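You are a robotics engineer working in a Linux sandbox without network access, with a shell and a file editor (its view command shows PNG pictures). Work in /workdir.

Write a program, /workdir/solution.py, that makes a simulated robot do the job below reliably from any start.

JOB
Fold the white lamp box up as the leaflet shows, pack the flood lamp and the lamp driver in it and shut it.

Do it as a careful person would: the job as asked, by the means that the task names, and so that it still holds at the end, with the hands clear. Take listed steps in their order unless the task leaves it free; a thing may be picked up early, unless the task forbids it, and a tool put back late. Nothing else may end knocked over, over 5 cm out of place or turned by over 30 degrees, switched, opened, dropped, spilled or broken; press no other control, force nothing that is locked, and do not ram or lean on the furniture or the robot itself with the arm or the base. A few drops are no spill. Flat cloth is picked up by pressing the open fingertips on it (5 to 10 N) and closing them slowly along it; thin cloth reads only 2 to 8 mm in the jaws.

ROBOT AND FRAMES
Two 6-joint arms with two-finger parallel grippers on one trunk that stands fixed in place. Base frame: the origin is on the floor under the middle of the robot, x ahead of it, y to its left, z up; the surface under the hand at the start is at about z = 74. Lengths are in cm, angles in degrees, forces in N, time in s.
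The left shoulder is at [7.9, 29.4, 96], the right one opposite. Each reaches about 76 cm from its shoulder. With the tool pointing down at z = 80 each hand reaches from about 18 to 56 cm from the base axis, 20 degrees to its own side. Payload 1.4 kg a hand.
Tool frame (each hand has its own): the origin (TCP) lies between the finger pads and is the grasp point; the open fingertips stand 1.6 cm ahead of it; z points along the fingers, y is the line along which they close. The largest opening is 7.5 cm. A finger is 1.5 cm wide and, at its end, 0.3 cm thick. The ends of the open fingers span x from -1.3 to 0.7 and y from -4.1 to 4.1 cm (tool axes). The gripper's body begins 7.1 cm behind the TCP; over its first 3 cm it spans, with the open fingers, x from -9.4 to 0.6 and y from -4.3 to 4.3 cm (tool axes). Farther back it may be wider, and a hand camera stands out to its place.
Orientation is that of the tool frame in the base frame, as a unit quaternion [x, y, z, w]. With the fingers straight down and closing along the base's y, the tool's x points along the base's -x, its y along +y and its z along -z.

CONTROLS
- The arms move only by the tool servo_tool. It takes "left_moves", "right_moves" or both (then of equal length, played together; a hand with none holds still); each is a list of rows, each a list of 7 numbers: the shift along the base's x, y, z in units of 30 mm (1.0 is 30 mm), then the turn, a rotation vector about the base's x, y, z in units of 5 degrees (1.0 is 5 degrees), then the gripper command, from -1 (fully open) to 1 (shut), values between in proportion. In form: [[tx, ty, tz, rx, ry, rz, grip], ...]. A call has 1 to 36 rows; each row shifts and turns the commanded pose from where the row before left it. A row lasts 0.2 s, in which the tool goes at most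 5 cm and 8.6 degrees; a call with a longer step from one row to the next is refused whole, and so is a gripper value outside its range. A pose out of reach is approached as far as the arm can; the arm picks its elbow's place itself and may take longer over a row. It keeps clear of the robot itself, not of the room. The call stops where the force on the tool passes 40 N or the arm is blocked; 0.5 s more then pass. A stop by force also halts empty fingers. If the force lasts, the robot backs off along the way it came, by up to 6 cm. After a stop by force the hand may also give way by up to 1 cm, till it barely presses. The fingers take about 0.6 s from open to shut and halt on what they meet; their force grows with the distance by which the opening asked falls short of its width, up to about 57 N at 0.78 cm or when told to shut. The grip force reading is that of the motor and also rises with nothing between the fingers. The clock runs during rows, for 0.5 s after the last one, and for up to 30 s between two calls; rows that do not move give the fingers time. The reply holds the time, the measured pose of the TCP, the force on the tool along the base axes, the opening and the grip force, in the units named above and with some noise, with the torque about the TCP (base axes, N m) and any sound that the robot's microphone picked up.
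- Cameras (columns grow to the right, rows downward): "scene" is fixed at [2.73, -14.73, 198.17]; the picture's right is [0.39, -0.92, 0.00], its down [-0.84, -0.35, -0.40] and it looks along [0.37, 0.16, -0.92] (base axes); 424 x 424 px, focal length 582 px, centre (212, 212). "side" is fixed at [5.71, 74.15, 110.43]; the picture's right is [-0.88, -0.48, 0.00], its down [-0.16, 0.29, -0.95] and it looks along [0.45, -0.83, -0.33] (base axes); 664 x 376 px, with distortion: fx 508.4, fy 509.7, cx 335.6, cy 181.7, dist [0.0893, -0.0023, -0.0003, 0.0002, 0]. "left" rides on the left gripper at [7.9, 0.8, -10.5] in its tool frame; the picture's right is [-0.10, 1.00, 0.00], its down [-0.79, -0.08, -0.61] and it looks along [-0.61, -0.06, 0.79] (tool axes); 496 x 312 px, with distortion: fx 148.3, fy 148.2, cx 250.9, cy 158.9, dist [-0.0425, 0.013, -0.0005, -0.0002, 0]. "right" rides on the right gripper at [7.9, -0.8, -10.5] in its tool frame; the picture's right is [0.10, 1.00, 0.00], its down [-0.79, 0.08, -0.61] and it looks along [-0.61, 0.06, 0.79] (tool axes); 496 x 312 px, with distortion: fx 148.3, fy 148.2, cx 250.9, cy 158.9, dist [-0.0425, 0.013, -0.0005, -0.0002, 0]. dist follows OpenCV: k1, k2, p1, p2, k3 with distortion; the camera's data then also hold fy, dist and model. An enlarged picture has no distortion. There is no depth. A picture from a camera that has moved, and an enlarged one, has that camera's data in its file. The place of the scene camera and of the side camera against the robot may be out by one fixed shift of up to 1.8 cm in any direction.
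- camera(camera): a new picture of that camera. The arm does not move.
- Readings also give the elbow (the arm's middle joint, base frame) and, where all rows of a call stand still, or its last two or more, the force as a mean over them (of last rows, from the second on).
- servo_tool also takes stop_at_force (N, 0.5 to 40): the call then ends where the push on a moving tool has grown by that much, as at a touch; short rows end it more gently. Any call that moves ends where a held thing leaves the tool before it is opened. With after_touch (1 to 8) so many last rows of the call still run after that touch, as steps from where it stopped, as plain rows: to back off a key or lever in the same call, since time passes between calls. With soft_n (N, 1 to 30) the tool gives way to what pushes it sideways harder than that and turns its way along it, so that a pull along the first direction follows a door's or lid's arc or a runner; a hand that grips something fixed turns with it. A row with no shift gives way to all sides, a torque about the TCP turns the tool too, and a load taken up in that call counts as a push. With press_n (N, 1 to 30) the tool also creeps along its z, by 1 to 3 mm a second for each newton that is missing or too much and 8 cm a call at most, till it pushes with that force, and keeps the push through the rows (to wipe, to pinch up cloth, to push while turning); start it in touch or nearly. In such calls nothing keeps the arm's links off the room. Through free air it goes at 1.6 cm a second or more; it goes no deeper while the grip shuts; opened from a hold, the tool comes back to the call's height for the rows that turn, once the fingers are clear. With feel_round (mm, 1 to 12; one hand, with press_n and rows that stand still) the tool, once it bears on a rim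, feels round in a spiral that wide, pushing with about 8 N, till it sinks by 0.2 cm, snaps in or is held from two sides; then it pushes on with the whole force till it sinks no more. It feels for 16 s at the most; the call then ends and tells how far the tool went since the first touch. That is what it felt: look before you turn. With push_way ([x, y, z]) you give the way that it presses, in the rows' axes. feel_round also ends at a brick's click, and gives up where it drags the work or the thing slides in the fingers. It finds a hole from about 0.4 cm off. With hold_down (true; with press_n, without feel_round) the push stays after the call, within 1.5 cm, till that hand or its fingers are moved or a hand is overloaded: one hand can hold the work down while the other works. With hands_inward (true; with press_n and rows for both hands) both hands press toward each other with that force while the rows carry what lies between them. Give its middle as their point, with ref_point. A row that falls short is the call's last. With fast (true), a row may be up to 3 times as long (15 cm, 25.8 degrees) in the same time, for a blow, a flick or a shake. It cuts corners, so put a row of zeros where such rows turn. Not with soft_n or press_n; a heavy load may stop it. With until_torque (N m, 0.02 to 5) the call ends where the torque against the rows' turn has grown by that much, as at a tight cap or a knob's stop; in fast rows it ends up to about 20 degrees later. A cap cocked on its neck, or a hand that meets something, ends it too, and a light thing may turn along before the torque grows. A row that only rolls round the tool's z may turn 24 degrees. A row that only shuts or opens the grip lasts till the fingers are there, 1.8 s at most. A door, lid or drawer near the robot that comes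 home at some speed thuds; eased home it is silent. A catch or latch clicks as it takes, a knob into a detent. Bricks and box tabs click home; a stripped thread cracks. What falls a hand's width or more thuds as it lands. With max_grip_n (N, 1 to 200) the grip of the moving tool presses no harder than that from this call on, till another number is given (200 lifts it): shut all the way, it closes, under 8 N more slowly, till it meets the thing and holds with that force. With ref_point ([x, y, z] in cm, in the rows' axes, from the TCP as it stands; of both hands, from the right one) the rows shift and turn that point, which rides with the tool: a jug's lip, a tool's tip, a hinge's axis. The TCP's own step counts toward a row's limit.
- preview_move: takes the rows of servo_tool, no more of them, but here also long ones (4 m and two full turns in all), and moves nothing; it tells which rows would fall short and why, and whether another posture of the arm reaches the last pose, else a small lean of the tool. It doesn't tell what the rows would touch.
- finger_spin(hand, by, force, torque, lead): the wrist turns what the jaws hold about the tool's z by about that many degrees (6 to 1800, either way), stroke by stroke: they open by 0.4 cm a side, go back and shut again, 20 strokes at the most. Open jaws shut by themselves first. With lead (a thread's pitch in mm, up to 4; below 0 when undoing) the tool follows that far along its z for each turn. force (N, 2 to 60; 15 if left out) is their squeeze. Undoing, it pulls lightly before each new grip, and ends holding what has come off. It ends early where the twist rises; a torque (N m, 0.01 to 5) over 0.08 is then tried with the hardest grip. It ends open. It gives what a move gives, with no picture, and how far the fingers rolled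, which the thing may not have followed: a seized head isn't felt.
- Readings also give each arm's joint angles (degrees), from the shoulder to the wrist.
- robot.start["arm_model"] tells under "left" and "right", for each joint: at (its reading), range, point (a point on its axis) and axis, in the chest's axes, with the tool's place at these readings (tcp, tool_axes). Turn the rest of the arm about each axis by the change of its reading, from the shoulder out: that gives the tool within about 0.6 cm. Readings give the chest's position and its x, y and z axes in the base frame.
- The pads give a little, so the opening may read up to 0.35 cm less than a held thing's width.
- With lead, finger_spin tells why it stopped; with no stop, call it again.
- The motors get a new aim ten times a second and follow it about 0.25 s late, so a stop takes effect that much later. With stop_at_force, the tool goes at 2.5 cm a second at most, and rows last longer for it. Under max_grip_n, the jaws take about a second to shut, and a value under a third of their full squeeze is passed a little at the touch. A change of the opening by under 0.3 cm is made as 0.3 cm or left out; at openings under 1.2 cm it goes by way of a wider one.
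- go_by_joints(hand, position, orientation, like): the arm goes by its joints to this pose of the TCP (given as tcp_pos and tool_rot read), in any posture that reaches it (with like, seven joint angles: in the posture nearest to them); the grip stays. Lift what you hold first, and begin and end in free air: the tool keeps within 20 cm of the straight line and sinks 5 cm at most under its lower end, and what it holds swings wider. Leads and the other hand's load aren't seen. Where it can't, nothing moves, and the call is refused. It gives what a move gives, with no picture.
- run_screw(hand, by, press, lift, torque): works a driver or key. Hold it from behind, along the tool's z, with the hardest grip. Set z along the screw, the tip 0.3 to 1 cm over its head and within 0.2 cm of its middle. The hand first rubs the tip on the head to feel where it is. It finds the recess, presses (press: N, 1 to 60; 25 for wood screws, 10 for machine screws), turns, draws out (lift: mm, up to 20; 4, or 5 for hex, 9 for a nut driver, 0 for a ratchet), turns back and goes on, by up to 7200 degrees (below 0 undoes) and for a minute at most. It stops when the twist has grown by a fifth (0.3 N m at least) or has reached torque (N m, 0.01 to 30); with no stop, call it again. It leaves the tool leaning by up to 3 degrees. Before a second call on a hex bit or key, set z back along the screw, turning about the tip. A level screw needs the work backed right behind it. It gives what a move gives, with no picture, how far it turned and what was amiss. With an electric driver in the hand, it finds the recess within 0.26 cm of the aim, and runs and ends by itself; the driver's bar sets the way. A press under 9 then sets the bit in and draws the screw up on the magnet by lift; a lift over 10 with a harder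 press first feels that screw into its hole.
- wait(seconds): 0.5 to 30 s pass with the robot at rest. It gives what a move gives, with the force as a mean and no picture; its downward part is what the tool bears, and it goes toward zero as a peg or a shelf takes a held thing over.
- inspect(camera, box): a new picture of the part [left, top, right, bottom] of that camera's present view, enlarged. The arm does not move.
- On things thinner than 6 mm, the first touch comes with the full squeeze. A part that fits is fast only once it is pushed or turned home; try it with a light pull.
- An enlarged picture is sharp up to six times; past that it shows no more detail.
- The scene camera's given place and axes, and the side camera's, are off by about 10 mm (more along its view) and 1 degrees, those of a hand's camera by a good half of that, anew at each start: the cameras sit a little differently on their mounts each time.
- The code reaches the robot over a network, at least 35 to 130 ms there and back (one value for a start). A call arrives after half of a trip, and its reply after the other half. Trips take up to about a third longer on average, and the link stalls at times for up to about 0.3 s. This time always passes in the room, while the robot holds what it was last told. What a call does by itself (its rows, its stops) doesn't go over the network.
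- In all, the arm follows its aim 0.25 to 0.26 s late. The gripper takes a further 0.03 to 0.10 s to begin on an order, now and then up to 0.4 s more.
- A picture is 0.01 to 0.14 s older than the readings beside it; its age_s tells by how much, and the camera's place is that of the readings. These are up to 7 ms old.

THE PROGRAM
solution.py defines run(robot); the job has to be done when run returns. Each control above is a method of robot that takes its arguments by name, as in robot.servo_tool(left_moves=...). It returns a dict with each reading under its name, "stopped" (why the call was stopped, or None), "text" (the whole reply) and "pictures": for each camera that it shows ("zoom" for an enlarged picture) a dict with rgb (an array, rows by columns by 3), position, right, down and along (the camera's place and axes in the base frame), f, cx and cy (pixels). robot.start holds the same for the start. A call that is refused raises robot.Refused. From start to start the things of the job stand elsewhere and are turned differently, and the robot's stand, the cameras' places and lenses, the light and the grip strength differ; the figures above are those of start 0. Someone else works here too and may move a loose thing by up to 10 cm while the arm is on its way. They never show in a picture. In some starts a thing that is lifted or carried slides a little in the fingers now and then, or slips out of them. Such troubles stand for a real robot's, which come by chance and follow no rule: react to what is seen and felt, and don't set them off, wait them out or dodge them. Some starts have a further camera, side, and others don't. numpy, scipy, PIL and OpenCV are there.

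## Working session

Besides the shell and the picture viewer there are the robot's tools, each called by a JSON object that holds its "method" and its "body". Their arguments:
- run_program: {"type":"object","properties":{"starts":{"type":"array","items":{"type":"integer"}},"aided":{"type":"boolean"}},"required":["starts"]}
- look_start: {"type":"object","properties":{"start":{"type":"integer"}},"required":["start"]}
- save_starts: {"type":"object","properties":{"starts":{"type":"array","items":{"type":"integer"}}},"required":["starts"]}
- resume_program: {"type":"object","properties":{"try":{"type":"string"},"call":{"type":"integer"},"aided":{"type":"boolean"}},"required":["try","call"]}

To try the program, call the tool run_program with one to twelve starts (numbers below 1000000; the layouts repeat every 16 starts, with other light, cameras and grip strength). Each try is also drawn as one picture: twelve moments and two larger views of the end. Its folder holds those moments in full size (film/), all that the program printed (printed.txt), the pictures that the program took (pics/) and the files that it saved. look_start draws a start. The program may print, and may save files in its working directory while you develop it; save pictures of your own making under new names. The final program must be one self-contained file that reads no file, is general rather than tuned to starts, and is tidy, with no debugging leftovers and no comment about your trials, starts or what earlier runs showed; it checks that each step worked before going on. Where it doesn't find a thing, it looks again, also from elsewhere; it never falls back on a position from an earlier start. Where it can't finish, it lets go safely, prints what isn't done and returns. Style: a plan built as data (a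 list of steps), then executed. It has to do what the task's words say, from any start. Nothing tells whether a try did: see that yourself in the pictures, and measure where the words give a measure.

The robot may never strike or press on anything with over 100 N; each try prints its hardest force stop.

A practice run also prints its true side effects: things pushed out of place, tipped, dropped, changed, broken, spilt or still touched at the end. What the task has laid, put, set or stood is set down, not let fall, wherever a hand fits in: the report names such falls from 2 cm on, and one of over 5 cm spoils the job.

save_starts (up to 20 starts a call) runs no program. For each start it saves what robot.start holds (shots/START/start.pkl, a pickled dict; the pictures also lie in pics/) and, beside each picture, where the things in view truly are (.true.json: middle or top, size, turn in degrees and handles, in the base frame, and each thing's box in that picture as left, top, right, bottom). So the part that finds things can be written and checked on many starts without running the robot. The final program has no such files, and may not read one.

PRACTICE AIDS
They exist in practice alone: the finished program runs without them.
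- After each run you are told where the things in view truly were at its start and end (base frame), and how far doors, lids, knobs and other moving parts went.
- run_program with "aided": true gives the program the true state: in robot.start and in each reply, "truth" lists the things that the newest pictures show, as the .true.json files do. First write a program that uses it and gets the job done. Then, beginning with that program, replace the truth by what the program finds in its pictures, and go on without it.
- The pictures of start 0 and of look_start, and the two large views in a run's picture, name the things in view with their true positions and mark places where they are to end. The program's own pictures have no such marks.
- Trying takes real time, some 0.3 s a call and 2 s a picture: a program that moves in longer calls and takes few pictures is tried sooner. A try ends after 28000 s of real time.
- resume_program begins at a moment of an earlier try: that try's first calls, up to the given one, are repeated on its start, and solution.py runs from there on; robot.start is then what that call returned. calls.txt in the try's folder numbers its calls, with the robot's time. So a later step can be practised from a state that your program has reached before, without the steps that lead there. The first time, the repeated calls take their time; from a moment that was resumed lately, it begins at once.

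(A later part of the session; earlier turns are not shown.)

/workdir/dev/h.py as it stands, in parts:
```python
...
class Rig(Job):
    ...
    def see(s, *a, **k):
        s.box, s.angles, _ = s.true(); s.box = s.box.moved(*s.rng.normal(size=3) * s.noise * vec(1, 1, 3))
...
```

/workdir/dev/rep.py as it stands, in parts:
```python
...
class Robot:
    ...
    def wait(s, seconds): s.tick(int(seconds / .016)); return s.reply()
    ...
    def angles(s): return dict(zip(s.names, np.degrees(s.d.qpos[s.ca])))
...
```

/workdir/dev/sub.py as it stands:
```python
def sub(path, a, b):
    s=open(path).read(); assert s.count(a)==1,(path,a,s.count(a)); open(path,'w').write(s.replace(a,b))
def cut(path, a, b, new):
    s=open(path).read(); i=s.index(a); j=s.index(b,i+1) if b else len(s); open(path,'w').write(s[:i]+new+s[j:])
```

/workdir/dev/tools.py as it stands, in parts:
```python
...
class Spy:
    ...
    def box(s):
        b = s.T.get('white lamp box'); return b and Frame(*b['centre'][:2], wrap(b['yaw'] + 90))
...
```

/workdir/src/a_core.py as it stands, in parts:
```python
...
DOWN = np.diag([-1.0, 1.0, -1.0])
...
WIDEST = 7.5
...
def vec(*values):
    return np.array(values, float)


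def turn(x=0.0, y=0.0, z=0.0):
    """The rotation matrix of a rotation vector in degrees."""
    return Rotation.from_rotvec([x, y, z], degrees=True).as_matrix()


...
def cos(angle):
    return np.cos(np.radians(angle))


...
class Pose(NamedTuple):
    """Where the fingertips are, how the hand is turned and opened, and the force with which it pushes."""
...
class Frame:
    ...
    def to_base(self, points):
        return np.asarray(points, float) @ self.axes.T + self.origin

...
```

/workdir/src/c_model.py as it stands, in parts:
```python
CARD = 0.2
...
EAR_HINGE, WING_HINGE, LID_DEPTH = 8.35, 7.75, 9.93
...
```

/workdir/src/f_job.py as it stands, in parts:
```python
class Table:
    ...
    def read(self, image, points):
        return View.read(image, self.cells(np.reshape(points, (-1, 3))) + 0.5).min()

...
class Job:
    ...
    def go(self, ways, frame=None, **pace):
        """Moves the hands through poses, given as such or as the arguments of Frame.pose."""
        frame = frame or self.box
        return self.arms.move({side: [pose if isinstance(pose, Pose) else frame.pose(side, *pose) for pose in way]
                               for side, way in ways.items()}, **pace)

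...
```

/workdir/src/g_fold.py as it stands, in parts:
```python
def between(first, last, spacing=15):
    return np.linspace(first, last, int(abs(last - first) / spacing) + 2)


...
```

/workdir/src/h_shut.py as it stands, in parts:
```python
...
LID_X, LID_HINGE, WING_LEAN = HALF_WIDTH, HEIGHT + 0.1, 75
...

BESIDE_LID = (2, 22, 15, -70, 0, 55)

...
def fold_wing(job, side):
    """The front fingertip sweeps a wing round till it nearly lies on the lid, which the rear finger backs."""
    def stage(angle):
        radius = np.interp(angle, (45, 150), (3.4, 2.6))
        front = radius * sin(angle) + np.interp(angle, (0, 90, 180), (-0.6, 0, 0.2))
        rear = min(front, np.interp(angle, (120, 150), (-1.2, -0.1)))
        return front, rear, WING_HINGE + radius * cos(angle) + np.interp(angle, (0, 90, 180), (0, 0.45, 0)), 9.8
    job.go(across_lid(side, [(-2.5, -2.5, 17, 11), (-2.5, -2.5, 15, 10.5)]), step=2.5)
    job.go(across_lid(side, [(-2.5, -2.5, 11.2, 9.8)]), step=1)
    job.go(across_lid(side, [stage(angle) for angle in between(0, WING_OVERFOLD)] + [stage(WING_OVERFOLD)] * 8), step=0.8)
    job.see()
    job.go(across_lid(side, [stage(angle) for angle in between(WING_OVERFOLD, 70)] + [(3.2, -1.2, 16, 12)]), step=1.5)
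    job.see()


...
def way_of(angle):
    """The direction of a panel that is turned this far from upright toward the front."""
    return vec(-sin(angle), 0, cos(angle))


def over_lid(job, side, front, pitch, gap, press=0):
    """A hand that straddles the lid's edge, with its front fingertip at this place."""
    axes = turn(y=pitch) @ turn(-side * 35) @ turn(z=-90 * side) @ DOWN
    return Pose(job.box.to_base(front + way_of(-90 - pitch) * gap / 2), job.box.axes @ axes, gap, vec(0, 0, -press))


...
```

View /workdir/pics/m.png

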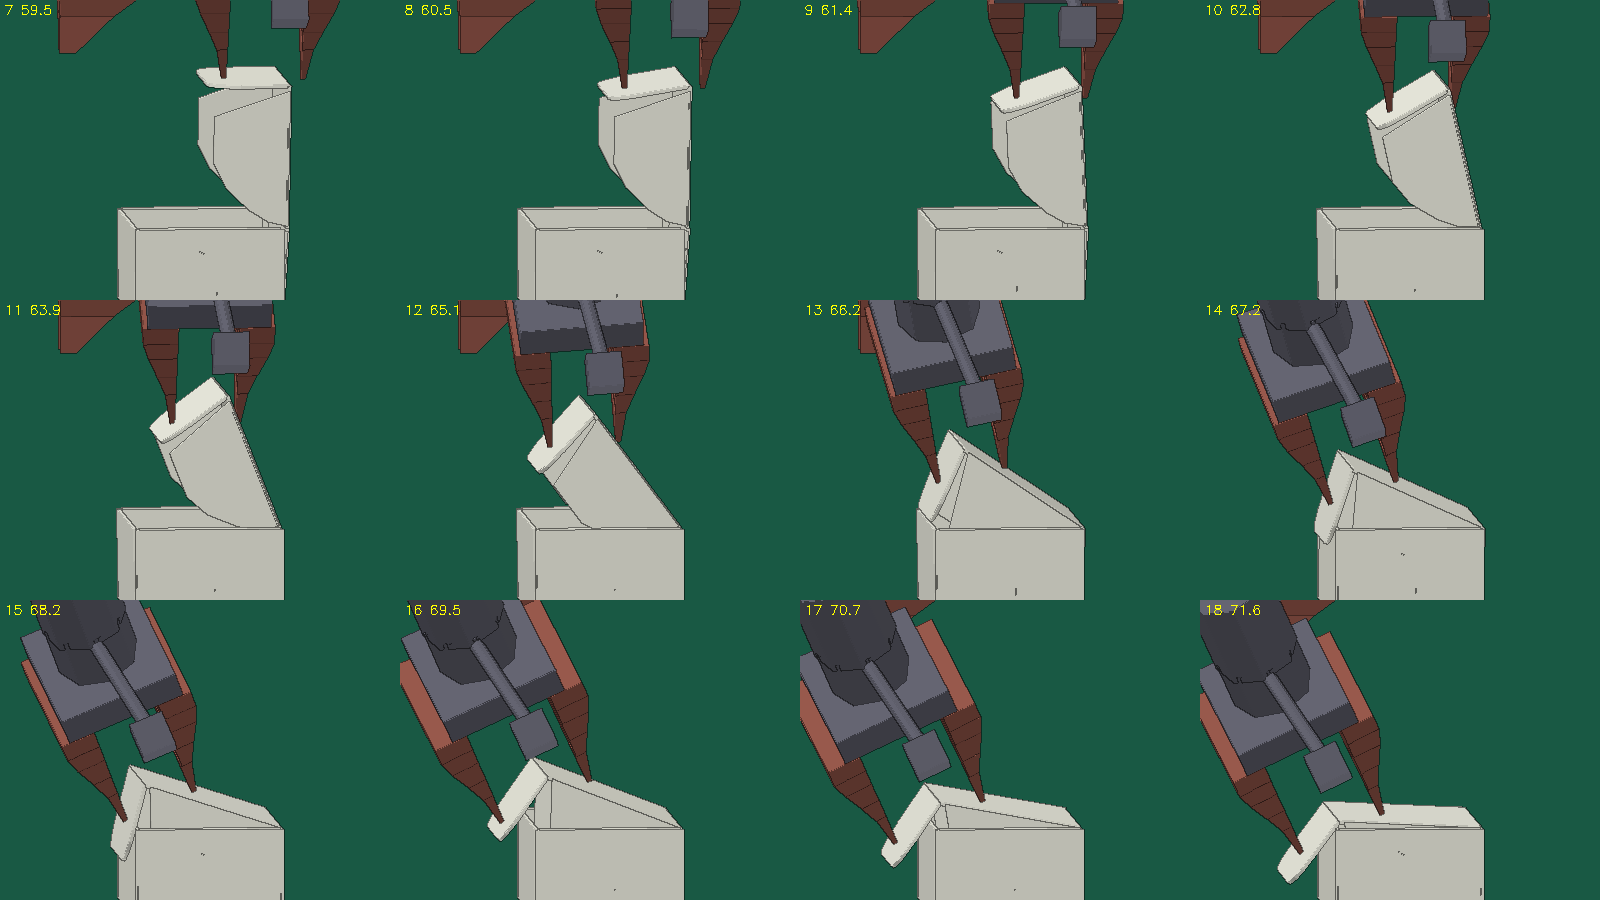

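```bash
cd /workdir && cat > /tmp/ed.py <<'E'
exec(open('dev/sub.py').read())
p='src/h_shut.py'
cut(p,"def over_lid(","",'''def lid_edge(lid):
    return vec(LID_X, 0, LID_HINGE) + LID_DEPTH * way_of(lid)


def over_lid(job, side, lid, front, pitch, slack, press=0):
    """A hand that straddles the lid's edge, with its front fingertip at this place and the rear one slack behind the lid."""
    gap = min(((lid_edge(lid) - front) @ way_of(lid - 90) + CARD / 2 + slack) / cos(lid + pitch), WIDEST)
    axes = turn(y=pitch) @ turn(-side * 35) @ turn(z=-90 * side) @ DOWN
    return Pose(job.box.to_base(front + way_of(-90 - pitch) * gap / 2 + 0.3 * way_of(-pitch)), job.box.axes @ axes, gap, vec(0, 0, -press))


def shut_lid(job, side):
    """The front fingertip steers the tuck flap in behind the front wall, and the rear one takes the lid down."""
    def steer(lid, tuck, pitch, slack):
        return over_lid(job, side, lid, lid_edge(lid) + 4.5 * way_of(lid + tuck) + 0.15 * way_of(lid + tuck - 90), pitch, slack)
    lid, tuck = job.angles['lid'] + job.angles['back'] - 90, job.angles['tuck']
    start = steer(lid, tuck - 20, 0, 1.4)
    job.go({side: [(3, 17, 21, -90, 0, 45, 4), start._replace(tip=start.tip + job.box.axes @ vec(0, 5 * side, 3)), start]})
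    way = [steer(lid, angle, 0, 1.4) for angle in between(tuck - 10, 108)]
    way += [steer(*stage) for stage in ((lid + 4, 112, 0, 0.9), (15, 110, 0, 0.4), (25, 108, 0, 0.4), (35, 110, -8, 0.4), (45, 116, -18, 0.6), (54, 118, -26, 0.6))]
    way += [over_lid(job, side, lid, vec(x, 0, z), -30, slack) for lid, x, z, slack in ((62, -3.7, 7, 0.3), (70, -4.6, 7.4, 0))]
    job.go({side: way}, step=0.6)
    job.see()
    job.go({side: [over_lid(job, side, lid, vec(x, 0, z), -30, 0, press) for lid, x, z, press in
                   ((76, -6.2, 7, 0), (83, -6.8, 5.4, 0), (90, -7, 3.9, 0), (90, -7, 3.9, 5))]}, step=0.6)
    job.robot.wait(seconds=3)
    job.see()
    down = job.arms[side].aim._replace(push=np.zeros(3))
    job.go({side: [down, down._replace(tip=down.tip + job.box.axes @ vec(-1, 3 * side, 7)), BESIDE_LID]}, step=1.5)
    job.see()
''')
sub(p,"BESIDE_LID = (2, 22, 15, -70, 0, 55)","BESIDE_LID = (2, 21, 15, -80, 0, 55)")
sub(p,"[(-2.5, -2.5, 17, 11), (-2.5, -2.5, 15, 10.5)]), step=2.5)","[(-2.5, -2.5, 15.5, 10.5)]), step=2.5)")
sub(p,"np.interp(angle, (120, 150), (-1.2, -0.1))","np.interp(angle, (120, 150), (-1.3, -0.2))")
E
python /tmp/ed.py;  python /tmp/l1.py all
```

```text
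40.3 0.1 0 t0 lid=3 tuck=66 lw=92 rw=0 | 40.6 0.3 2 t0 lid=1 tuck=65 lw=92 rw=91 | 40.6 0.3 2 t0 lid=56 tuck=61 lw=92 rw=91 71 []
40.3 0.0 0 t0 lid=3 tuck=67 lw=92 rw=1 | 40.6 0.3 2 t0 lid=1 tuck=66 lw=92 rw=89 | 40.7 0.3 2 t0 lid=56 tuck=61 lw=92 rw=89 71 []
40.4 -0.0 0 t0 lid=3 tuck=64 lw=89 rw=1 | 40.7 0.3 2 t0 lid=1 tuck=63 lw=89 rw=82 | 40.5 0.4 3 t0 lid=67 tuck=100 lw=89 rw=88 71 []
40.4 0.0 0 t0 lid=3 tuck=68 lw=93 rw=0 | 40.5 0.1 1 t0 lid=1 tuck=67 lw=93 rw=92 | 40.5 0.2 1 t0 lid=59 tuck=61 lw=93 rw=92 71 []
40.3 -0.1 -0 t0 lid=6 tuck=73 lw=54 rw=1 | 40.8 0.4 2 t0 lid=-2 tuck=71 lw=54 rw=66 | 42.1 -10.4 12 t29 lid=3 tuck=180 lw=46 rw=66 71 ['LIMIT right [   1.   55.   53.   97.   38. -110.] wrist [ 52. -29. 102.] cam [ 50. -33.  90.]']
40.4 -0.0 0 t0 lid=6 tuck=68 lw=94 rw=0 | 41.0 0.5 5 t0 lid=1 tuck=65 lw=94 rw=69 | 40.2 -15.0 -5 t23 lid=-9 tuck=180 lw=94 rw=68 71 ['LIMIT right [  -3.   54.   75.   81.   18. -120.] wrist [ 48. -32.  94.] cam [ 48. -32.  81.]']
40.0 0.0 1 t0 lid=2 tuck=65 lw=92 rw=1 | 40.2 0.3 3 t0 lid=1 tuck=64 lw=92 rw=84 | 40.2 0.4 3 t0 lid=63 tuck=56 lw=92 rw=88 71 []
40.8 0.1 1 t0 lid=3 tuck=64 lw=97 rw=1 | 40.6 0.2 3 t0 lid=-1 tuck=63 lw=97 rw=92 | 40.6 0.2 3 t0 lid=56 tuck=60 lw=97 rw=92 71 ['LIMIT right [  -3.   50.   82.   73.   18. -115.] wrist [ 47. -32.  95.] cam [ 47. -32.  81.]']
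```

```bash
cd /workdir && wc -l src/*.py dev/tools.py dev/rep.py dev/h.py && cat src/a_core.py src/b_arms.py
```

```text
   91 src/a_core.py
  155 src/b_arms.py
   85 src/c_model.py
  118 src/d_view.py
   43 src/d_witems.py
  115 src/e_eyes.py
  196 src/f_job.py
  238 src/g_fold.py
  126 src/h_shut.py
   89 dev/tools.py
  162 dev/rep.py
   41 dev/h.py
 1459 total
"""Fold a roll-end mailer box, pack the flood lamp and the lamp driver in it and shut it.

Lengths are in cm and angles in degrees. The box frame has its origin under the middle of the box's
floor, x toward the lid, y toward the left side wall and z up. Hand poses are written for the left
hand and are mirrored for the right one.
"""
import re
from typing import NamedTuple

import cv2
import numpy as np
from scipy.optimize import least_squares
from scipy.spatial.transform import Rotation

TABLE = 74.0
LEFT, RIGHT = 1, -1
NAME = {LEFT: 'left', RIGHT: 'right'}
DOWN = np.diag([-1.0, 1.0, -1.0])
TIP = np.array([0.05, 0.0, 1.6])
WIDEST = 7.5


class Trouble(Exception):
    """A step cannot be done."""


def vec(*values):
    return np.array(values, float)


def turn(x=0.0, y=0.0, z=0.0):
    """The rotation matrix of a rotation vector in degrees."""
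    return Rotation.from_rotvec([x, y, z], degrees=True).as_matrix()


def turn_of(matrix):
    return Rotation.from_matrix(matrix).as_rotvec(degrees=True)


def cos(angle):
    return np.cos(np.radians(angle))


def sin(angle):
    return np.sin(np.radians(angle))


def wrap(angle, period=360.0):
    return (angle + period / 2) % period - period / 2


def corners(xs, ys, zs):
    return np.array([(x, y, z) for x in xs for y in ys for z in zs], float)


class Pose(NamedTuple):
    """Where the fingertips are, how the hand is turned and opened, and the force with which it pushes."""
    tip: np.ndarray
    axes: np.ndarray
    gap: float = 0.0
    push: np.ndarray = np.zeros(3)

    def toward(self, other, share):
        axes = turn(*turn_of(other.axes @ self.axes.T) * share) @ self.axes
        return Pose(self.tip + (other.tip - self.tip) * share, axes, self.gap + (other.gap - self.gap) * share,
                    self.push + (other.push - self.push) * share)


class Frame:
    """A place and a heading on the table."""

    def __init__(self, x=0.0, y=0.0, yaw=0.0):
        self.x, self.y, self.yaw = float(x), float(y), float(yaw)
        self.origin, self.axes = vec(x, y, TABLE), turn(z=yaw)

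    def to_base(self, points):
        return np.asarray(points, float) @ self.axes.T + self.origin

    def from_base(self, points):
        return (np.asarray(points, float) - self.origin) @ self.axes

    def moved(self, x, y, yaw=0.0):
        """The frame that lies at this place and heading within this one."""
        return Frame(*self.to_base([x, y, 0])[:2], self.yaw + yaw)

    def pose(self, side, x, y, z, yaw=0.0, ahead=0.0, out=0.0, gap=0.0, push=(0, 0, 0)):
        """Fingertips at (x, y, z); the hand is turned by yaw and then leans ahead (+x) and out (+y)."""
        axes = self.axes @ turn(-side * out, ahead) @ turn(z=side * yaw) @ DOWN
        return Pose(self.to_base([x, side * y, z]), axes, gap, self.axes @ (vec(1, side, 1) * push))


FLANGE = np.array([4.36, 0.0, 16.64])
CAMERA_END = np.array([8.8, 0.0, -12.7])
UPPER_ARM, FOREARM, WRIST_LINK, FOREARM_BEND = 26.4, 25.22, 7.4, 13.76
JOINT_RANGE = np.array([[-148, 173], [-88, 118], [2, 175], [-88, 88], [2, 178], [-118, 118]])
STIFFNESS = np.array([80.0, 80.0, 80.0, 10.0, 10.0, 10.0])
FRICTION, LOAD_FRICTION = np.array([0.28, 0.12, 0.2, 0.8, 0.72, 0.72]), 0.18
SAG = np.array([0.0, 0.03, 0.05, 0.0, 0.0, 0.0])
SOFTNESS = np.array([0.2, 0.2, 0.13])


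def forward(side, joints):
    """The tool's place and axes for six joint angles, and a point on and the way of each joint's axis."""
    swing = turn(z=-side * joints[0])
    base = vec(6, 30 * side, 96)
    shoulder = base + swing @ vec(2, 0, 0)
    elbow = shoulder + swing @ turn(y=joints[1])[:, 2] * UPPER_ARM
    cuff = elbow + swing @ turn(y=joints[1] + joints[2] - FOREARM_BEND)[:, 2] * FOREARM
    link = swing @ turn(y=sum(joints[1:4]))
    wrist = cuff + link[:, 2] * WRIST_LINK
    axes = link @ turn(x=side * (90 - joints[4])) @ turn(z=-side * joints[5])
    ways = [vec(0, 0, -side), swing[:, 1], swing[:, 1], swing[:, 1], -side * link[:, 0], -side * axes[:, 2]]
    return wrist + axes @ FLANGE, axes, np.array([base, shoulder, elbow, cuff, wrist, wrist]), np.array(ways)


def inverse(side, place, axes):
    """The joint angles for a tool pose, and the margin in degrees by which the arm reaches it."""
    wrist = place - axes @ FLANGE - vec(6, 30 * side, 96)
    bearing = np.degrees(np.arctan2(wrist[1], wrist[0]))
    pitch, roll, spin = Rotation.from_matrix(turn(z=-bearing) @ axes).as_euler('YXZ', degrees=True)
    pitch %= 360
    far, high = np.hypot(*wrist[:2]) - 2 - WRIST_LINK * sin(pitch), wrist[2] - WRIST_LINK * cos(pitch)
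    span = np.hypot(far, high)
    bend = np.degrees(np.arccos(np.clip((span ** 2 - UPPER_ARM ** 2 - FOREARM ** 2) / (2 * UPPER_ARM * FOREARM), -1, 1)))
    shoulder = np.degrees(np.arctan2(far, high) - np.arctan2(FOREARM * sin(bend), UPPER_ARM + FOREARM * cos(bend)))
    elbow = bend + FOREARM_BEND
    joints = vec(-side * bearing, shoulder, elbow, pitch - shoulder - elbow, 90 - side * roll, -side * spin)
    margin = min(np.min(joints - JOINT_RANGE[:, 0]), np.min(JOINT_RANGE[:, 1] - joints), 4 * (UPPER_ARM + FOREARM - span))
    return joints, margin


class Arm:
    """One soft arm. It turns a wanted pose into a command that allows for joint errors, friction and load."""

    def __init__(self, side, reading):
        self.side, self.name = side, NAME[side]
        self.errors = np.zeros(6)
        self.note(reading)
        self.aim = self.pose()
        self.rest()

    def note(self, reading):
        self.place = vec(*reading[self.name + '_tcp_pos'])
        self.axes = Rotation.from_quat(reading[self.name + '_tool_rot']).as_matrix()
        self.joints = inverse(self.side, self.place, self.axes)[0]
        self.gap, self.force = reading[self.name + '_finger_gap'], vec(*reading[self.name + '_wrist_force'])

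    def pose(self):
        place, axes = forward(self.side, self.joints + self.errors)[:2]
        return Pose(place + axes @ TIP, axes, self.gap)

    def rest(self):
        """After a stop the robot's command is the measured pose."""
        self.aim = self.pose()._replace(gap=self.aim.gap)
        self.command, self.wanted, self.lead = (self.place, self.axes), self.joints, np.zeros(6)

    def fall_short(self):
        """After a row that was out of reach the command has fallen short as far as the hand has."""
        self.wanted = self.joints + self.wanted - self.joints_for(self.aim)[0]
        self.aim = self.pose()._replace(gap=self.aim.gap, push=self.aim.push)
        self.command = forward(self.side, self.wanted + self.lead)[:2]

    def correct(self, errors):
        """Takes over new joint errors, without moving."""
        place, axes = forward(self.side, self.joints_for(self.aim)[0] + errors)[:2]
        self.errors, self.aim = errors, self.aim._replace(tip=place + axes @ TIP, axes=axes)

    def joints_for(self, pose):
        joints, margin = inverse(self.side, pose.tip - pose.axes @ TIP, pose.axes)
        return joints - self.errors, margin

    def allows(self, pose):
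        """Whether the arm reaches this pose with its wrist and its camera clear of the trunk and of its own upper arm."""
        joints, margin = self.joints_for(pose)
        place, axes, points, _ = forward(self.side, joints + self.give(joints, pose.push))
        camera, upper_arm = place + axes @ CAMERA_END, np.linspace(points[0], points[2], 8)
        return margin > 4 and points[4, 0] > 22.5 and (camera[0] > 18.5 or camera[2] > 89.5) \
            and np.linalg.norm(upper_arm - camera, axis=1).min() > 8

    def give(self, joints, push):
        """How far the joints give way when the fingertips push with this force."""
        place, axes, points, ways = forward(self.side, joints)
        return np.degrees(np.cross(ways, place + axes @ TIP - points) @ push / 100 / STIFFNESS)

    def weight(self, joints):
        """How far the joints would give way to the arm's own weight."""
        place, axes, points, ways = forward(self.side, joints)
        masses = ((points[1:3].mean(axis=0), 1.3, 2), (points[2:4].mean(axis=0), 0.9, 3), (points[4], 0.7, 4), (place + axes @ vec(-3, 0, -9), 0.9, 6))
        torques = sum(np.cross(ways, middle - points)[:, 2] * -9.81 * mass * (np.arange(6) < joints_before) for middle, mass, joints_before in masses)
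        return np.degrees(torques / 100 / STIFFNESS)

    def row(self, pose):
        joints = self.joints_for(pose)[0]
        give, weight = self.give(joints, pose.push), self.weight(joints)
        wanted, friction = joints + give - SAG * weight, FRICTION + LOAD_FRICTION * np.abs(weight - give)
        self.lead = np.clip(self.lead + 5 * (wanted - self.wanted), -friction, friction)
        place, axes = forward(self.side, wanted + self.lead)[:2]
        shift, rotation = place - self.command[0], turn_of(axes @ self.command[1].T)
        self.aim, self.wanted, self.command = pose, wanted, (place, axes)
        return [float(v) for v in (*shift / 3, *rotation / 5, np.clip(1 - 2 * pose.gap / WIDEST, -1, 1))]


class Arms(dict):
    """Both arms, by side."""

    def __init__(self, robot):
        super().__init__({side: Arm(side, robot.start) for side in NAME})
        self.robot, self.reading = robot, robot.start

    def move(self, ways, step=3.5, swing=7.0, carrying=False, **options):
        """ways: for each side a list of poses. The hands pass their n-th poses together.

        Card that slides out from between the fingers ends the move only if something is being carried.
        """
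        paths = {side: [self[side].aim] for side in ways}
        for k in range(max(map(len, ways.values()))):
            legs = {side: (paths[side][-1], way[min(k, len(way) - 1)]) for side, way in ways.items()}
            count = int(np.ceil(max(max(np.linalg.norm(b.tip - a.tip + (b.push - a.push) * SOFTNESS) / step,
                                        np.linalg.norm(turn_of(b.axes @ a.axes.T)) / swing, 0.1) for a, b in legs.values())))
            for side, (a, b) in legs.items():
                paths[side] += [a.toward(b, n / count) for n in range(1, count + 1)]
        first = 1
        while first < len(next(iter(paths.values()))):
            rows = {NAME[side] + '_moves': [self[side].row(pose) for pose in path[first:first + 36]] for side, path in paths.items()}
            every = np.array(sum(rows.values(), []))
            long_rows = np.linalg.norm(every[:, :3], axis=1).max() > 1.65 or np.linalg.norm(every[:, 3:6], axis=1).max() > 1.7
            self.reading = self.robot.servo_tool(**rows, **options, **({'fast': True} if long_rows else {}))
            text = self.reading['text']
            for arm in self.values():
                arm.note(self.reading)
            if not self.reading['stopped']:
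                for side in ways:
                    if f'{NAME[side]} hand out of reach' in text:
                        self[side].fall_short()
                first += 36
                continue
            holds = {side: [arm.aim] for side, arm in self.items() if side not in ways and arm.aim.push.any()}
            for arm in self.values():
                arm.rest()
            if holds:
                self.move(holds, step=1.0)
            slipped = re.search(r'row (\d+).*left the tool', text)
            if carrying or not slipped:
                return False
            first += int(slipped[1])
        return True
```

```bash
cd /workdir && cat src/c_model.py src/f_job.py
```

```text
CARD = 0.2
HALF_WIDTH, HALF_LENGTH, HEIGHT = 5.1, 8.58, 6.19
EAR_HINGE, WING_HINGE, LID_DEPTH = 8.35, 7.75, 9.93


def mirrored(points, sx=1, sy=1):
    return [(sx * x, sy * y) for x, y in points]


def symmetric(half):
    return half + mirrored(half[::-1], sy=-1)


def cut_pattern():
    """The flat blank: for each panel its parent, a point on its crease, its outward way and its outline."""
    ear = [(5.3, 8.35), (5.3, 12.5), (5.7, 12.93), (9.6, 12.93), (11.05, 10.45), (11.15, 8.35)]
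    wing = [(11.5, 7.75), (11.8, 9.2), (12.6, 10.5), (14.1, 12.1), (15.8, 12.98), (19.05, 12.98), (20.9, 7.75)]
    corner = [(24.55 + 2.3 * sin(a), 5.03 + 2.3 * cos(a)) for a in (0, 30, 60, 90)]
    notch = [(-11.27, 1.05), (-10.53, 0.74), (-10.22, 0.0)]
    panels = {
        'floor': (None, None, None, symmetric([(-5.1, 8.58), (5.1, 8.58)])),
        'back': ('floor', (5.1, 0), (1, 0), symmetric([(5.1, 8.35), (11.3, 8.35)])),
        'front': ('floor', (-5.1, 0), (-1, 0), symmetric([(-5.1, 8.35), (-11.27, 8.35)] + notch)),
        'lid': ('back', (11.3, 0), (1, 0), symmetric([(11.3, 7.75), (21.23, 7.75)])),
        'tuck': ('lid', (21.23, 0), (1, 0), symmetric([(21.23, 7.33)] + corner))}
    for side, name in NAME.items():
        for part, parent, crease, outline in (
                ('front ear', 'front', 8.35, mirrored(ear, sx=-1)),
                ('back ear', 'back', 8.35, ear),
                ('wing', 'lid', 7.75, wing),
                ('outer', 'floor', 8.58, [(5.2, 8.58), (5.2, 14.77), (-5.2, 14.77), (-5.2, 8.58)]),
                ('top', name + ' outer', 14.77, [(4.9, 14.77), (4.9, 15.26), (-4.9, 15.26), (-4.9, 14.77)]),
                ('inner', name + ' top', 15.26, [(4.9, 15.26), (4.65, 21.15), (-4.65, 21.15), (-4.9, 15.26)])):
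            panels[f'{name} {part}'] = (parent, (0, side * crease), (0, side), mirrored(outline, sy=side))
    return panels


PANELS = cut_pattern()


def folded(angles):
    """For each panel, the turn and the shift that take it from the flat blank to its place in the box frame."""
    places = {'floor': (np.eye(3), np.zeros(3))}
    for name, (parent, point, way, _) in list(PANELS.items())[1:]:
        point, fold = vec(*point, CARD / 2), turn(way[1] * angles[name], -way[0] * angles[name])
        axes, shift = places[parent]
        places[name] = axes @ fold, axes @ (point - fold @ point) + shift
    return places


def on_panel(angles, name, point):
    """Where a point given in the flat blank has got to."""
    axes, shift = folded(angles)[name]
    return np.asarray(point, float) @ axes.T + shift


def rim(name, spacing):
    """Points along a panel's outline in the flat blank, with the outward direction at each."""
    outline = np.array(PANELS[name][3], float)
    sense = np.sign(cv2.contourArea(outline.astype(np.float32), True))
    points, ways = [], []
    for a, b in zip(outline, np.roll(outline, -1, axis=0)):
        length = np.linalg.norm(b - a)
        count = int(round(length / spacing))
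        points += [(*(a + (b - a) * (k + 0.5) / count), CARD / 2) for k in range(count)]
        ways += [(sense * (b[1] - a[1]) / max(length, 1e-6), sense * (a[0] - b[0]) / max(length, 1e-6), 0)] * count
    return np.reshape(points, (-1, 3)), np.reshape(ways, (-1, 3))


def on_blank(points, margin=0.0):
    """Which of these points of the box frame lie on the flat blank, or within margin of it."""
    outlines = [np.float32(panel[3]) for panel in PANELS.values()]
    return np.array([max(cv2.pointPolygonTest(o, (float(p[0]), float(p[1])), True) for o in outlines) >= -margin for p in points])


def blank_outline():
    points, ways = map(np.vstack, zip(*(rim(name, 0.35) for name in PANELS)))
    free = ~on_blank(points + 0.6 * ways, 0.4)
    return points[free], ways[free]


OUTLINE, OUTWARD = blank_outline()
MIDDLE = np.array([5.0, 0.0, 0.0])


class Table:
    """What the pictures have shown of the table: where it is bare, and where its near edge runs."""

    def __init__(self, views, blank):
        self.grid = table_grid(1.0)
        bare = np.zeros(self.grid.shape[:2], bool)
        for view in views:
            bare |= view.read(view.card(), view.project(self.grid)) < -0.9
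        bare = cv2.medianBlur(np.uint8(bare), 3)
        self.edge = float(np.percentile(np.argmax(bare[:, 26:106], axis=0), 30))
        self.bare = cv2.morphologyEx(bare | self.covered([blank], 1.0), cv2.MORPH_CLOSE, np.ones((11, 11)))
        self.bare[self.grid[..., 0] < self.edge] = 0
        self.room = cv2.distanceTransform(self.bare, cv2.DIST_L2, 5)
        ahead = self.bare | (self.grid[..., 0] < self.edge + 8) | (np.abs(self.grid[..., 1]) > 40)
        self.room_ahead = cv2.distanceTransform(np.uint8(ahead), cv2.DIST_L2, 5)

    def cells(self, points):
        return (np.asarray(points)[..., 1::-1] - self.grid[0, 0, 1::-1]).astype(np.float32)

    def covered(self, frames, margin):
        """The cells that the flat blank covers, or nearly, in any of these places."""
        outside = np.ones(self.grid.shape[:2], np.uint8)
        for frame in frames:
            for panel in PANELS.values():
                cv2.fillPoly(outside, [np.int32(self.cells(frame.to_base(np.c_[panel[3], np.zeros(len(panel[3]))])).round())], 0)
        return np.uint8(cv2.distanceTransform(outside, cv2.DIST_L2, 5) <= margin)

    def read(self, image, points):
        return View.read(image, self.cells(np.reshape(points, (-1, 3))) + 0.5).min()

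    def clearance(self, frame):
        return self.read(self.room_ahead, frame.to_base(OUTLINE))

    def has_room(self, pose):
        """Whether the fingertips are over bare table, and the hand clear of what stands behind."""
        return self.read(self.room, pose.tip) > 2.5 and self.read(self.room_ahead, pose.tip + pose.axes @ vec(-9.8, 0, -5.9)) > 1

    def backed_off(self, frame, clearance):
        """The frame, drawn toward the robot till the flat blank is that far from whatever stands behind it."""
        for back in np.arange(0, 20, 0.25):
            drawn = Frame(frame.x - back, frame.y, frame.yaw)
            if self.clearance(drawn) >= clearance:
                return drawn
        return frame

    def route(self, start, goal):
        """Places of the blank on its way to the goal."""
        first, last, spin = start.to_base(MIDDLE), goal.to_base(MIDDLE), wrap(goal.yaw - start.yaw)
        count = int(max(abs(spin) / 5, np.linalg.norm(last - first) / 2)) + 1
        route = [start]
        for k in range(1, count + 1):
            yaw = start.yaw + spin * k / count
            frame = Frame(*(first + (last - first) * k / count - turn(z=yaw) @ MIDDLE)[:2], yaw)
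            route.append(self.backed_off(frame, min(2.5, self.clearance(start) + 0.5 * k)))
        return route


BASE = Frame()
EDGE_PAIRS = [(x, 0, yaw, half) for x, half in ((7.6, 12.93), (-7.6, 12.93), (17.4, 12.98), (3, 21.15), (-3, 21.15)) for yaw in (0, 180)] \
    + [(7.79, y, yaw, 19.06) for y in (3.4, -3.4) for yaw in (90, -90)]
EDGE_POSTURES = [(yaw, ahead, -4) for ahead in (0, -15, 15, -30) for yaw in (0, -30, 30)]
FINGER_HALF = 0.3


class Job:
    """The robot's skills and what it knows of the box."""

    def __init__(self, robot):
        self.robot, self.arms = robot, Arms(robot)
        self.eyes = Eyes(robot, self.arms)
        self.box, self.table, self.items = None, None, {}

    def go(self, ways, frame=None, **pace):
        """Moves the hands through poses, given as such or as the arguments of Frame.pose."""
        frame = frame or self.box
        return self.arms.move({side: [pose if isinstance(pose, Pose) else frame.pose(side, *pose) for pose in way]
                               for side, way in ways.items()}, **pace)

    def both(self, way, frame=None, **pace):
        return self.go({side: way for side in NAME}, frame, **pace)

    def survey(self):
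        self.both([(32, 17, 20, 0, -5, 5, WIDEST)], BASE, step=4.5)
        views = [self.eyes.look(side) for side in NAME]
        blank = self.eyes.find_blank(views)
        middle = blank.to_base(MIDDLE)
        spot = Frame(np.clip(middle[0], 30, 40), np.clip(middle[1], -9, 9))
        for pose in ((-1, 13, 13, -50, 0, 22), (0, 13, 13, 20, -12, 35), (2, 16, 14, 0, -32, 5)):
            self.both([(*pose, WIDEST)], spot, step=4.5)
            views += [self.eyes.look(side) for side in NAME]
        self.box = self.eyes.find_blank(views[2:], blank)
        for view in views:
            self.eyes.place(view)
        self.table, self.views = Table(views, self.box), views
        for view in views:
            for name, item in find_items(view).items():
                if name not in self.items or item.misfit < self.items[name].misfit:
                    self.items[name] = item

    def plan_stroke(self, route):
        """Two opposite edges by which the hands can take the flat blank farthest along the route."""
        def reach(side, frames, half, posture):
            poses = (frame.pose(side, 0, half + 1, 0, *posture) for frame in frames)
            return next((k for k, (frame, pose) in enumerate(zip(frames, poses))
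                         if abs(wrap(frame.yaw)) > 68 or not (self.table.has_room(pose) and self.arms[side].allows(pose))), len(frames))
        plans = []
        for x, y, yaw, half in EDGE_PAIRS:
            frames = [frame.moved(x, y, yaw) for frame in route]
            postures = {side: max(EDGE_POSTURES, key=lambda posture: reach(side, frames, half, posture)) for side in NAME}
            plans.append((frames[:min(reach(side, frames, half, postures[side]) for side in NAME)], half + FINGER_HALF, postures))
        return max(plans, key=lambda plan: len(plan[0]))

    def stroke(self, frames, half, postures):
        """Two fingertips slide on the table with the blank between them."""
        def poses(frame, *way):
            return {side: [frame.pose(side, 0, half + away, z, *postures[side], 0, (0, -squeeze, -press))
                           for away, z, squeeze, press in way] for side in NAME}
        self.go(poses(frames[0], (1.2, 7, 0, 0), (1.2, 1, 0, 0)))
        self.go(poses(frames[0], (1.2, 0, 0, 0), (1.2, 0, 0, 5), (0, 0, 5, 5)), step=0.45)
        ways = {}
        for side in NAME:
            way = [poses(frame, (0, 0, 4, 5))[side][0] for frame in frames]
            pulls = np.gradient([pose.tip for pose in way], axis=0)
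            pulls *= 3 / np.maximum(np.linalg.norm(pulls, axis=1, keepdims=True), 0.3)
            ways[side] = [pose._replace(push=pose.push + pull) for pose, pull in zip(way, pulls)] + [way[-1]]
        self.go(ways, step=1.0)
        self.go(poses(frames[-1], (0, 0, -3, 5), (0.5, 0, -2, 0), (1.5, 1, 0, 0), (2, 6, 0, 0)))

    def look_at_blank(self, guess):
        spot = Frame(*guess.to_base(MIDDLE)[:2])
        spot = Frame(np.clip(spot.x, 30, 40), np.clip(spot.y, -9, 9))
        self.both([(1, 13, 12, 0, -8, 15, WIDEST)], spot, step=4.5)
        self.box = self.eyes.find_blank([self.eyes.look(side) for side in NAME], guess)

    def blank_goal(self):
        """Crosswise before the robot, turned the shorter way."""
        side = LEFT if wrap(self.box.yaw) > 0 else RIGHT
        return self.table.backed_off(Frame(max(34, self.table.edge + 12), -4 * side, 88 * side), 2.5)

    def work_place(self):
        """Where the box stands once its front and back are up."""
        return Frame(40.5, 0, 0)

    def place_blank(self, goal):
        for _ in range(5):
            if abs(wrap(goal.yaw - self.box.yaw)) < 8 and abs(goal.x - self.box.x) < 2.5 and abs(goal.y - self.box.y) < 3.5:
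                return
            route = self.table.route(self.box, goal)
            frames, half, postures = self.plan_stroke(route)
            self.stroke(frames, half, postures)
            self.look_at_blank(route[len(frames) - 1])

    def stand_by(self, side):
        """A pose up and out of the way."""
        return BASE.pose(side, 32, 24, 16, gap=self.arms[side].aim.gap)

    def grasps(self, side, item, lean=-25):
        """The frames from which this hand can take the item across a width that fits, the handiest first."""
        frames = [(item.frame.moved(0, 0, yaw), item.size[1 - yaw // 90 % 2]) for yaw in (0, 90, 180, 270)]
        return sorted([(frame, width) for frame, width in frames if width < 6 and all(
            self.arms[side].allows(frame.pose(side, 0, 0, z, 0, lean)) for z in (0, 9))], key=lambda grasp: abs(wrap(grasp[0].yaw + 25 * side)))

    def look_closely(self, side, name):
        view = self.eyes.look(side)
        middle = view.project(self.items[name].frame.to_base([0, 0, 1]))
        left, top = np.clip(middle - [80, 50], 0, [336, 212]).astype(int).tolist()
        item = find_items(self.eyes.look(side, [left, top, left + 160, top + 100])).get(name) or find_items(view).get(name)
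        if item:
            self.items[name] = item
        return item

    def pick(self, side, name, lean=-25):
        frame, width = self.grasps(side, self.items[name], lean)[0]
        self.go({side: [(0, 0, 9, 0, lean, 0, WIDEST)], -side: [self.stand_by(-side)]}, frame, step=4.5)
        self.look_closely(side, name)
        frame, width = self.grasps(side, self.items[name], lean)[0]
        self.go({side: [(0, 0, 4, 0, lean, 0, WIDEST)]}, frame)
        self.go({side: [(0, 0, 0.9, 0, lean, 0, WIDEST)]}, frame, step=1.0)
        self.go({side: [(0, 0, 0.9, 0, lean, 0, 0)] * 6 + [(0, 0, 2.5, 0, lean, 0, 0)]}, frame, step=1.0, max_grip_n=30)
        return width

    def park(self, goal):
        """Sets the lamp and the driver aside where the blank would sweep over them."""
        grid = self.table.grid
        busy = self.table.covered(self.table.route(self.box, goal), 6.5) | (np.hypot(grid[..., 0] - goal.x, grid[..., 1]) < 30)
        for name, item in list(self.items.items()):
            if not self.table.read(np.float32(busy), item.frame.origin):
                continue
            side = LEFT if item.frame.y > 0 else RIGHT
            spots = grid[(busy == 0) & (self.table.room > 6) & (grid[..., 0] > 31) & (grid[..., 0] < 52)]
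            spot = Frame(*min(spots, key=lambda point: np.linalg.norm(point[:2] - [40, 33 * side]))[:2])
            width = self.pick(side, name)
            self.go({side: [(0, 0, 2.5, 0, -25, 0, 0)]}, spot)
            self.go({side: [(0, 0, 0.7, 0, -25, 0, gap) for gap in (0, 0, width + 1, WIDEST, WIDEST)]}, spot, step=0.5)
            self.go({side: [(0, 0, 9, 0, -25, 0, WIDEST)]}, spot)
            self.items[name] = item._replace(frame=spot)
```

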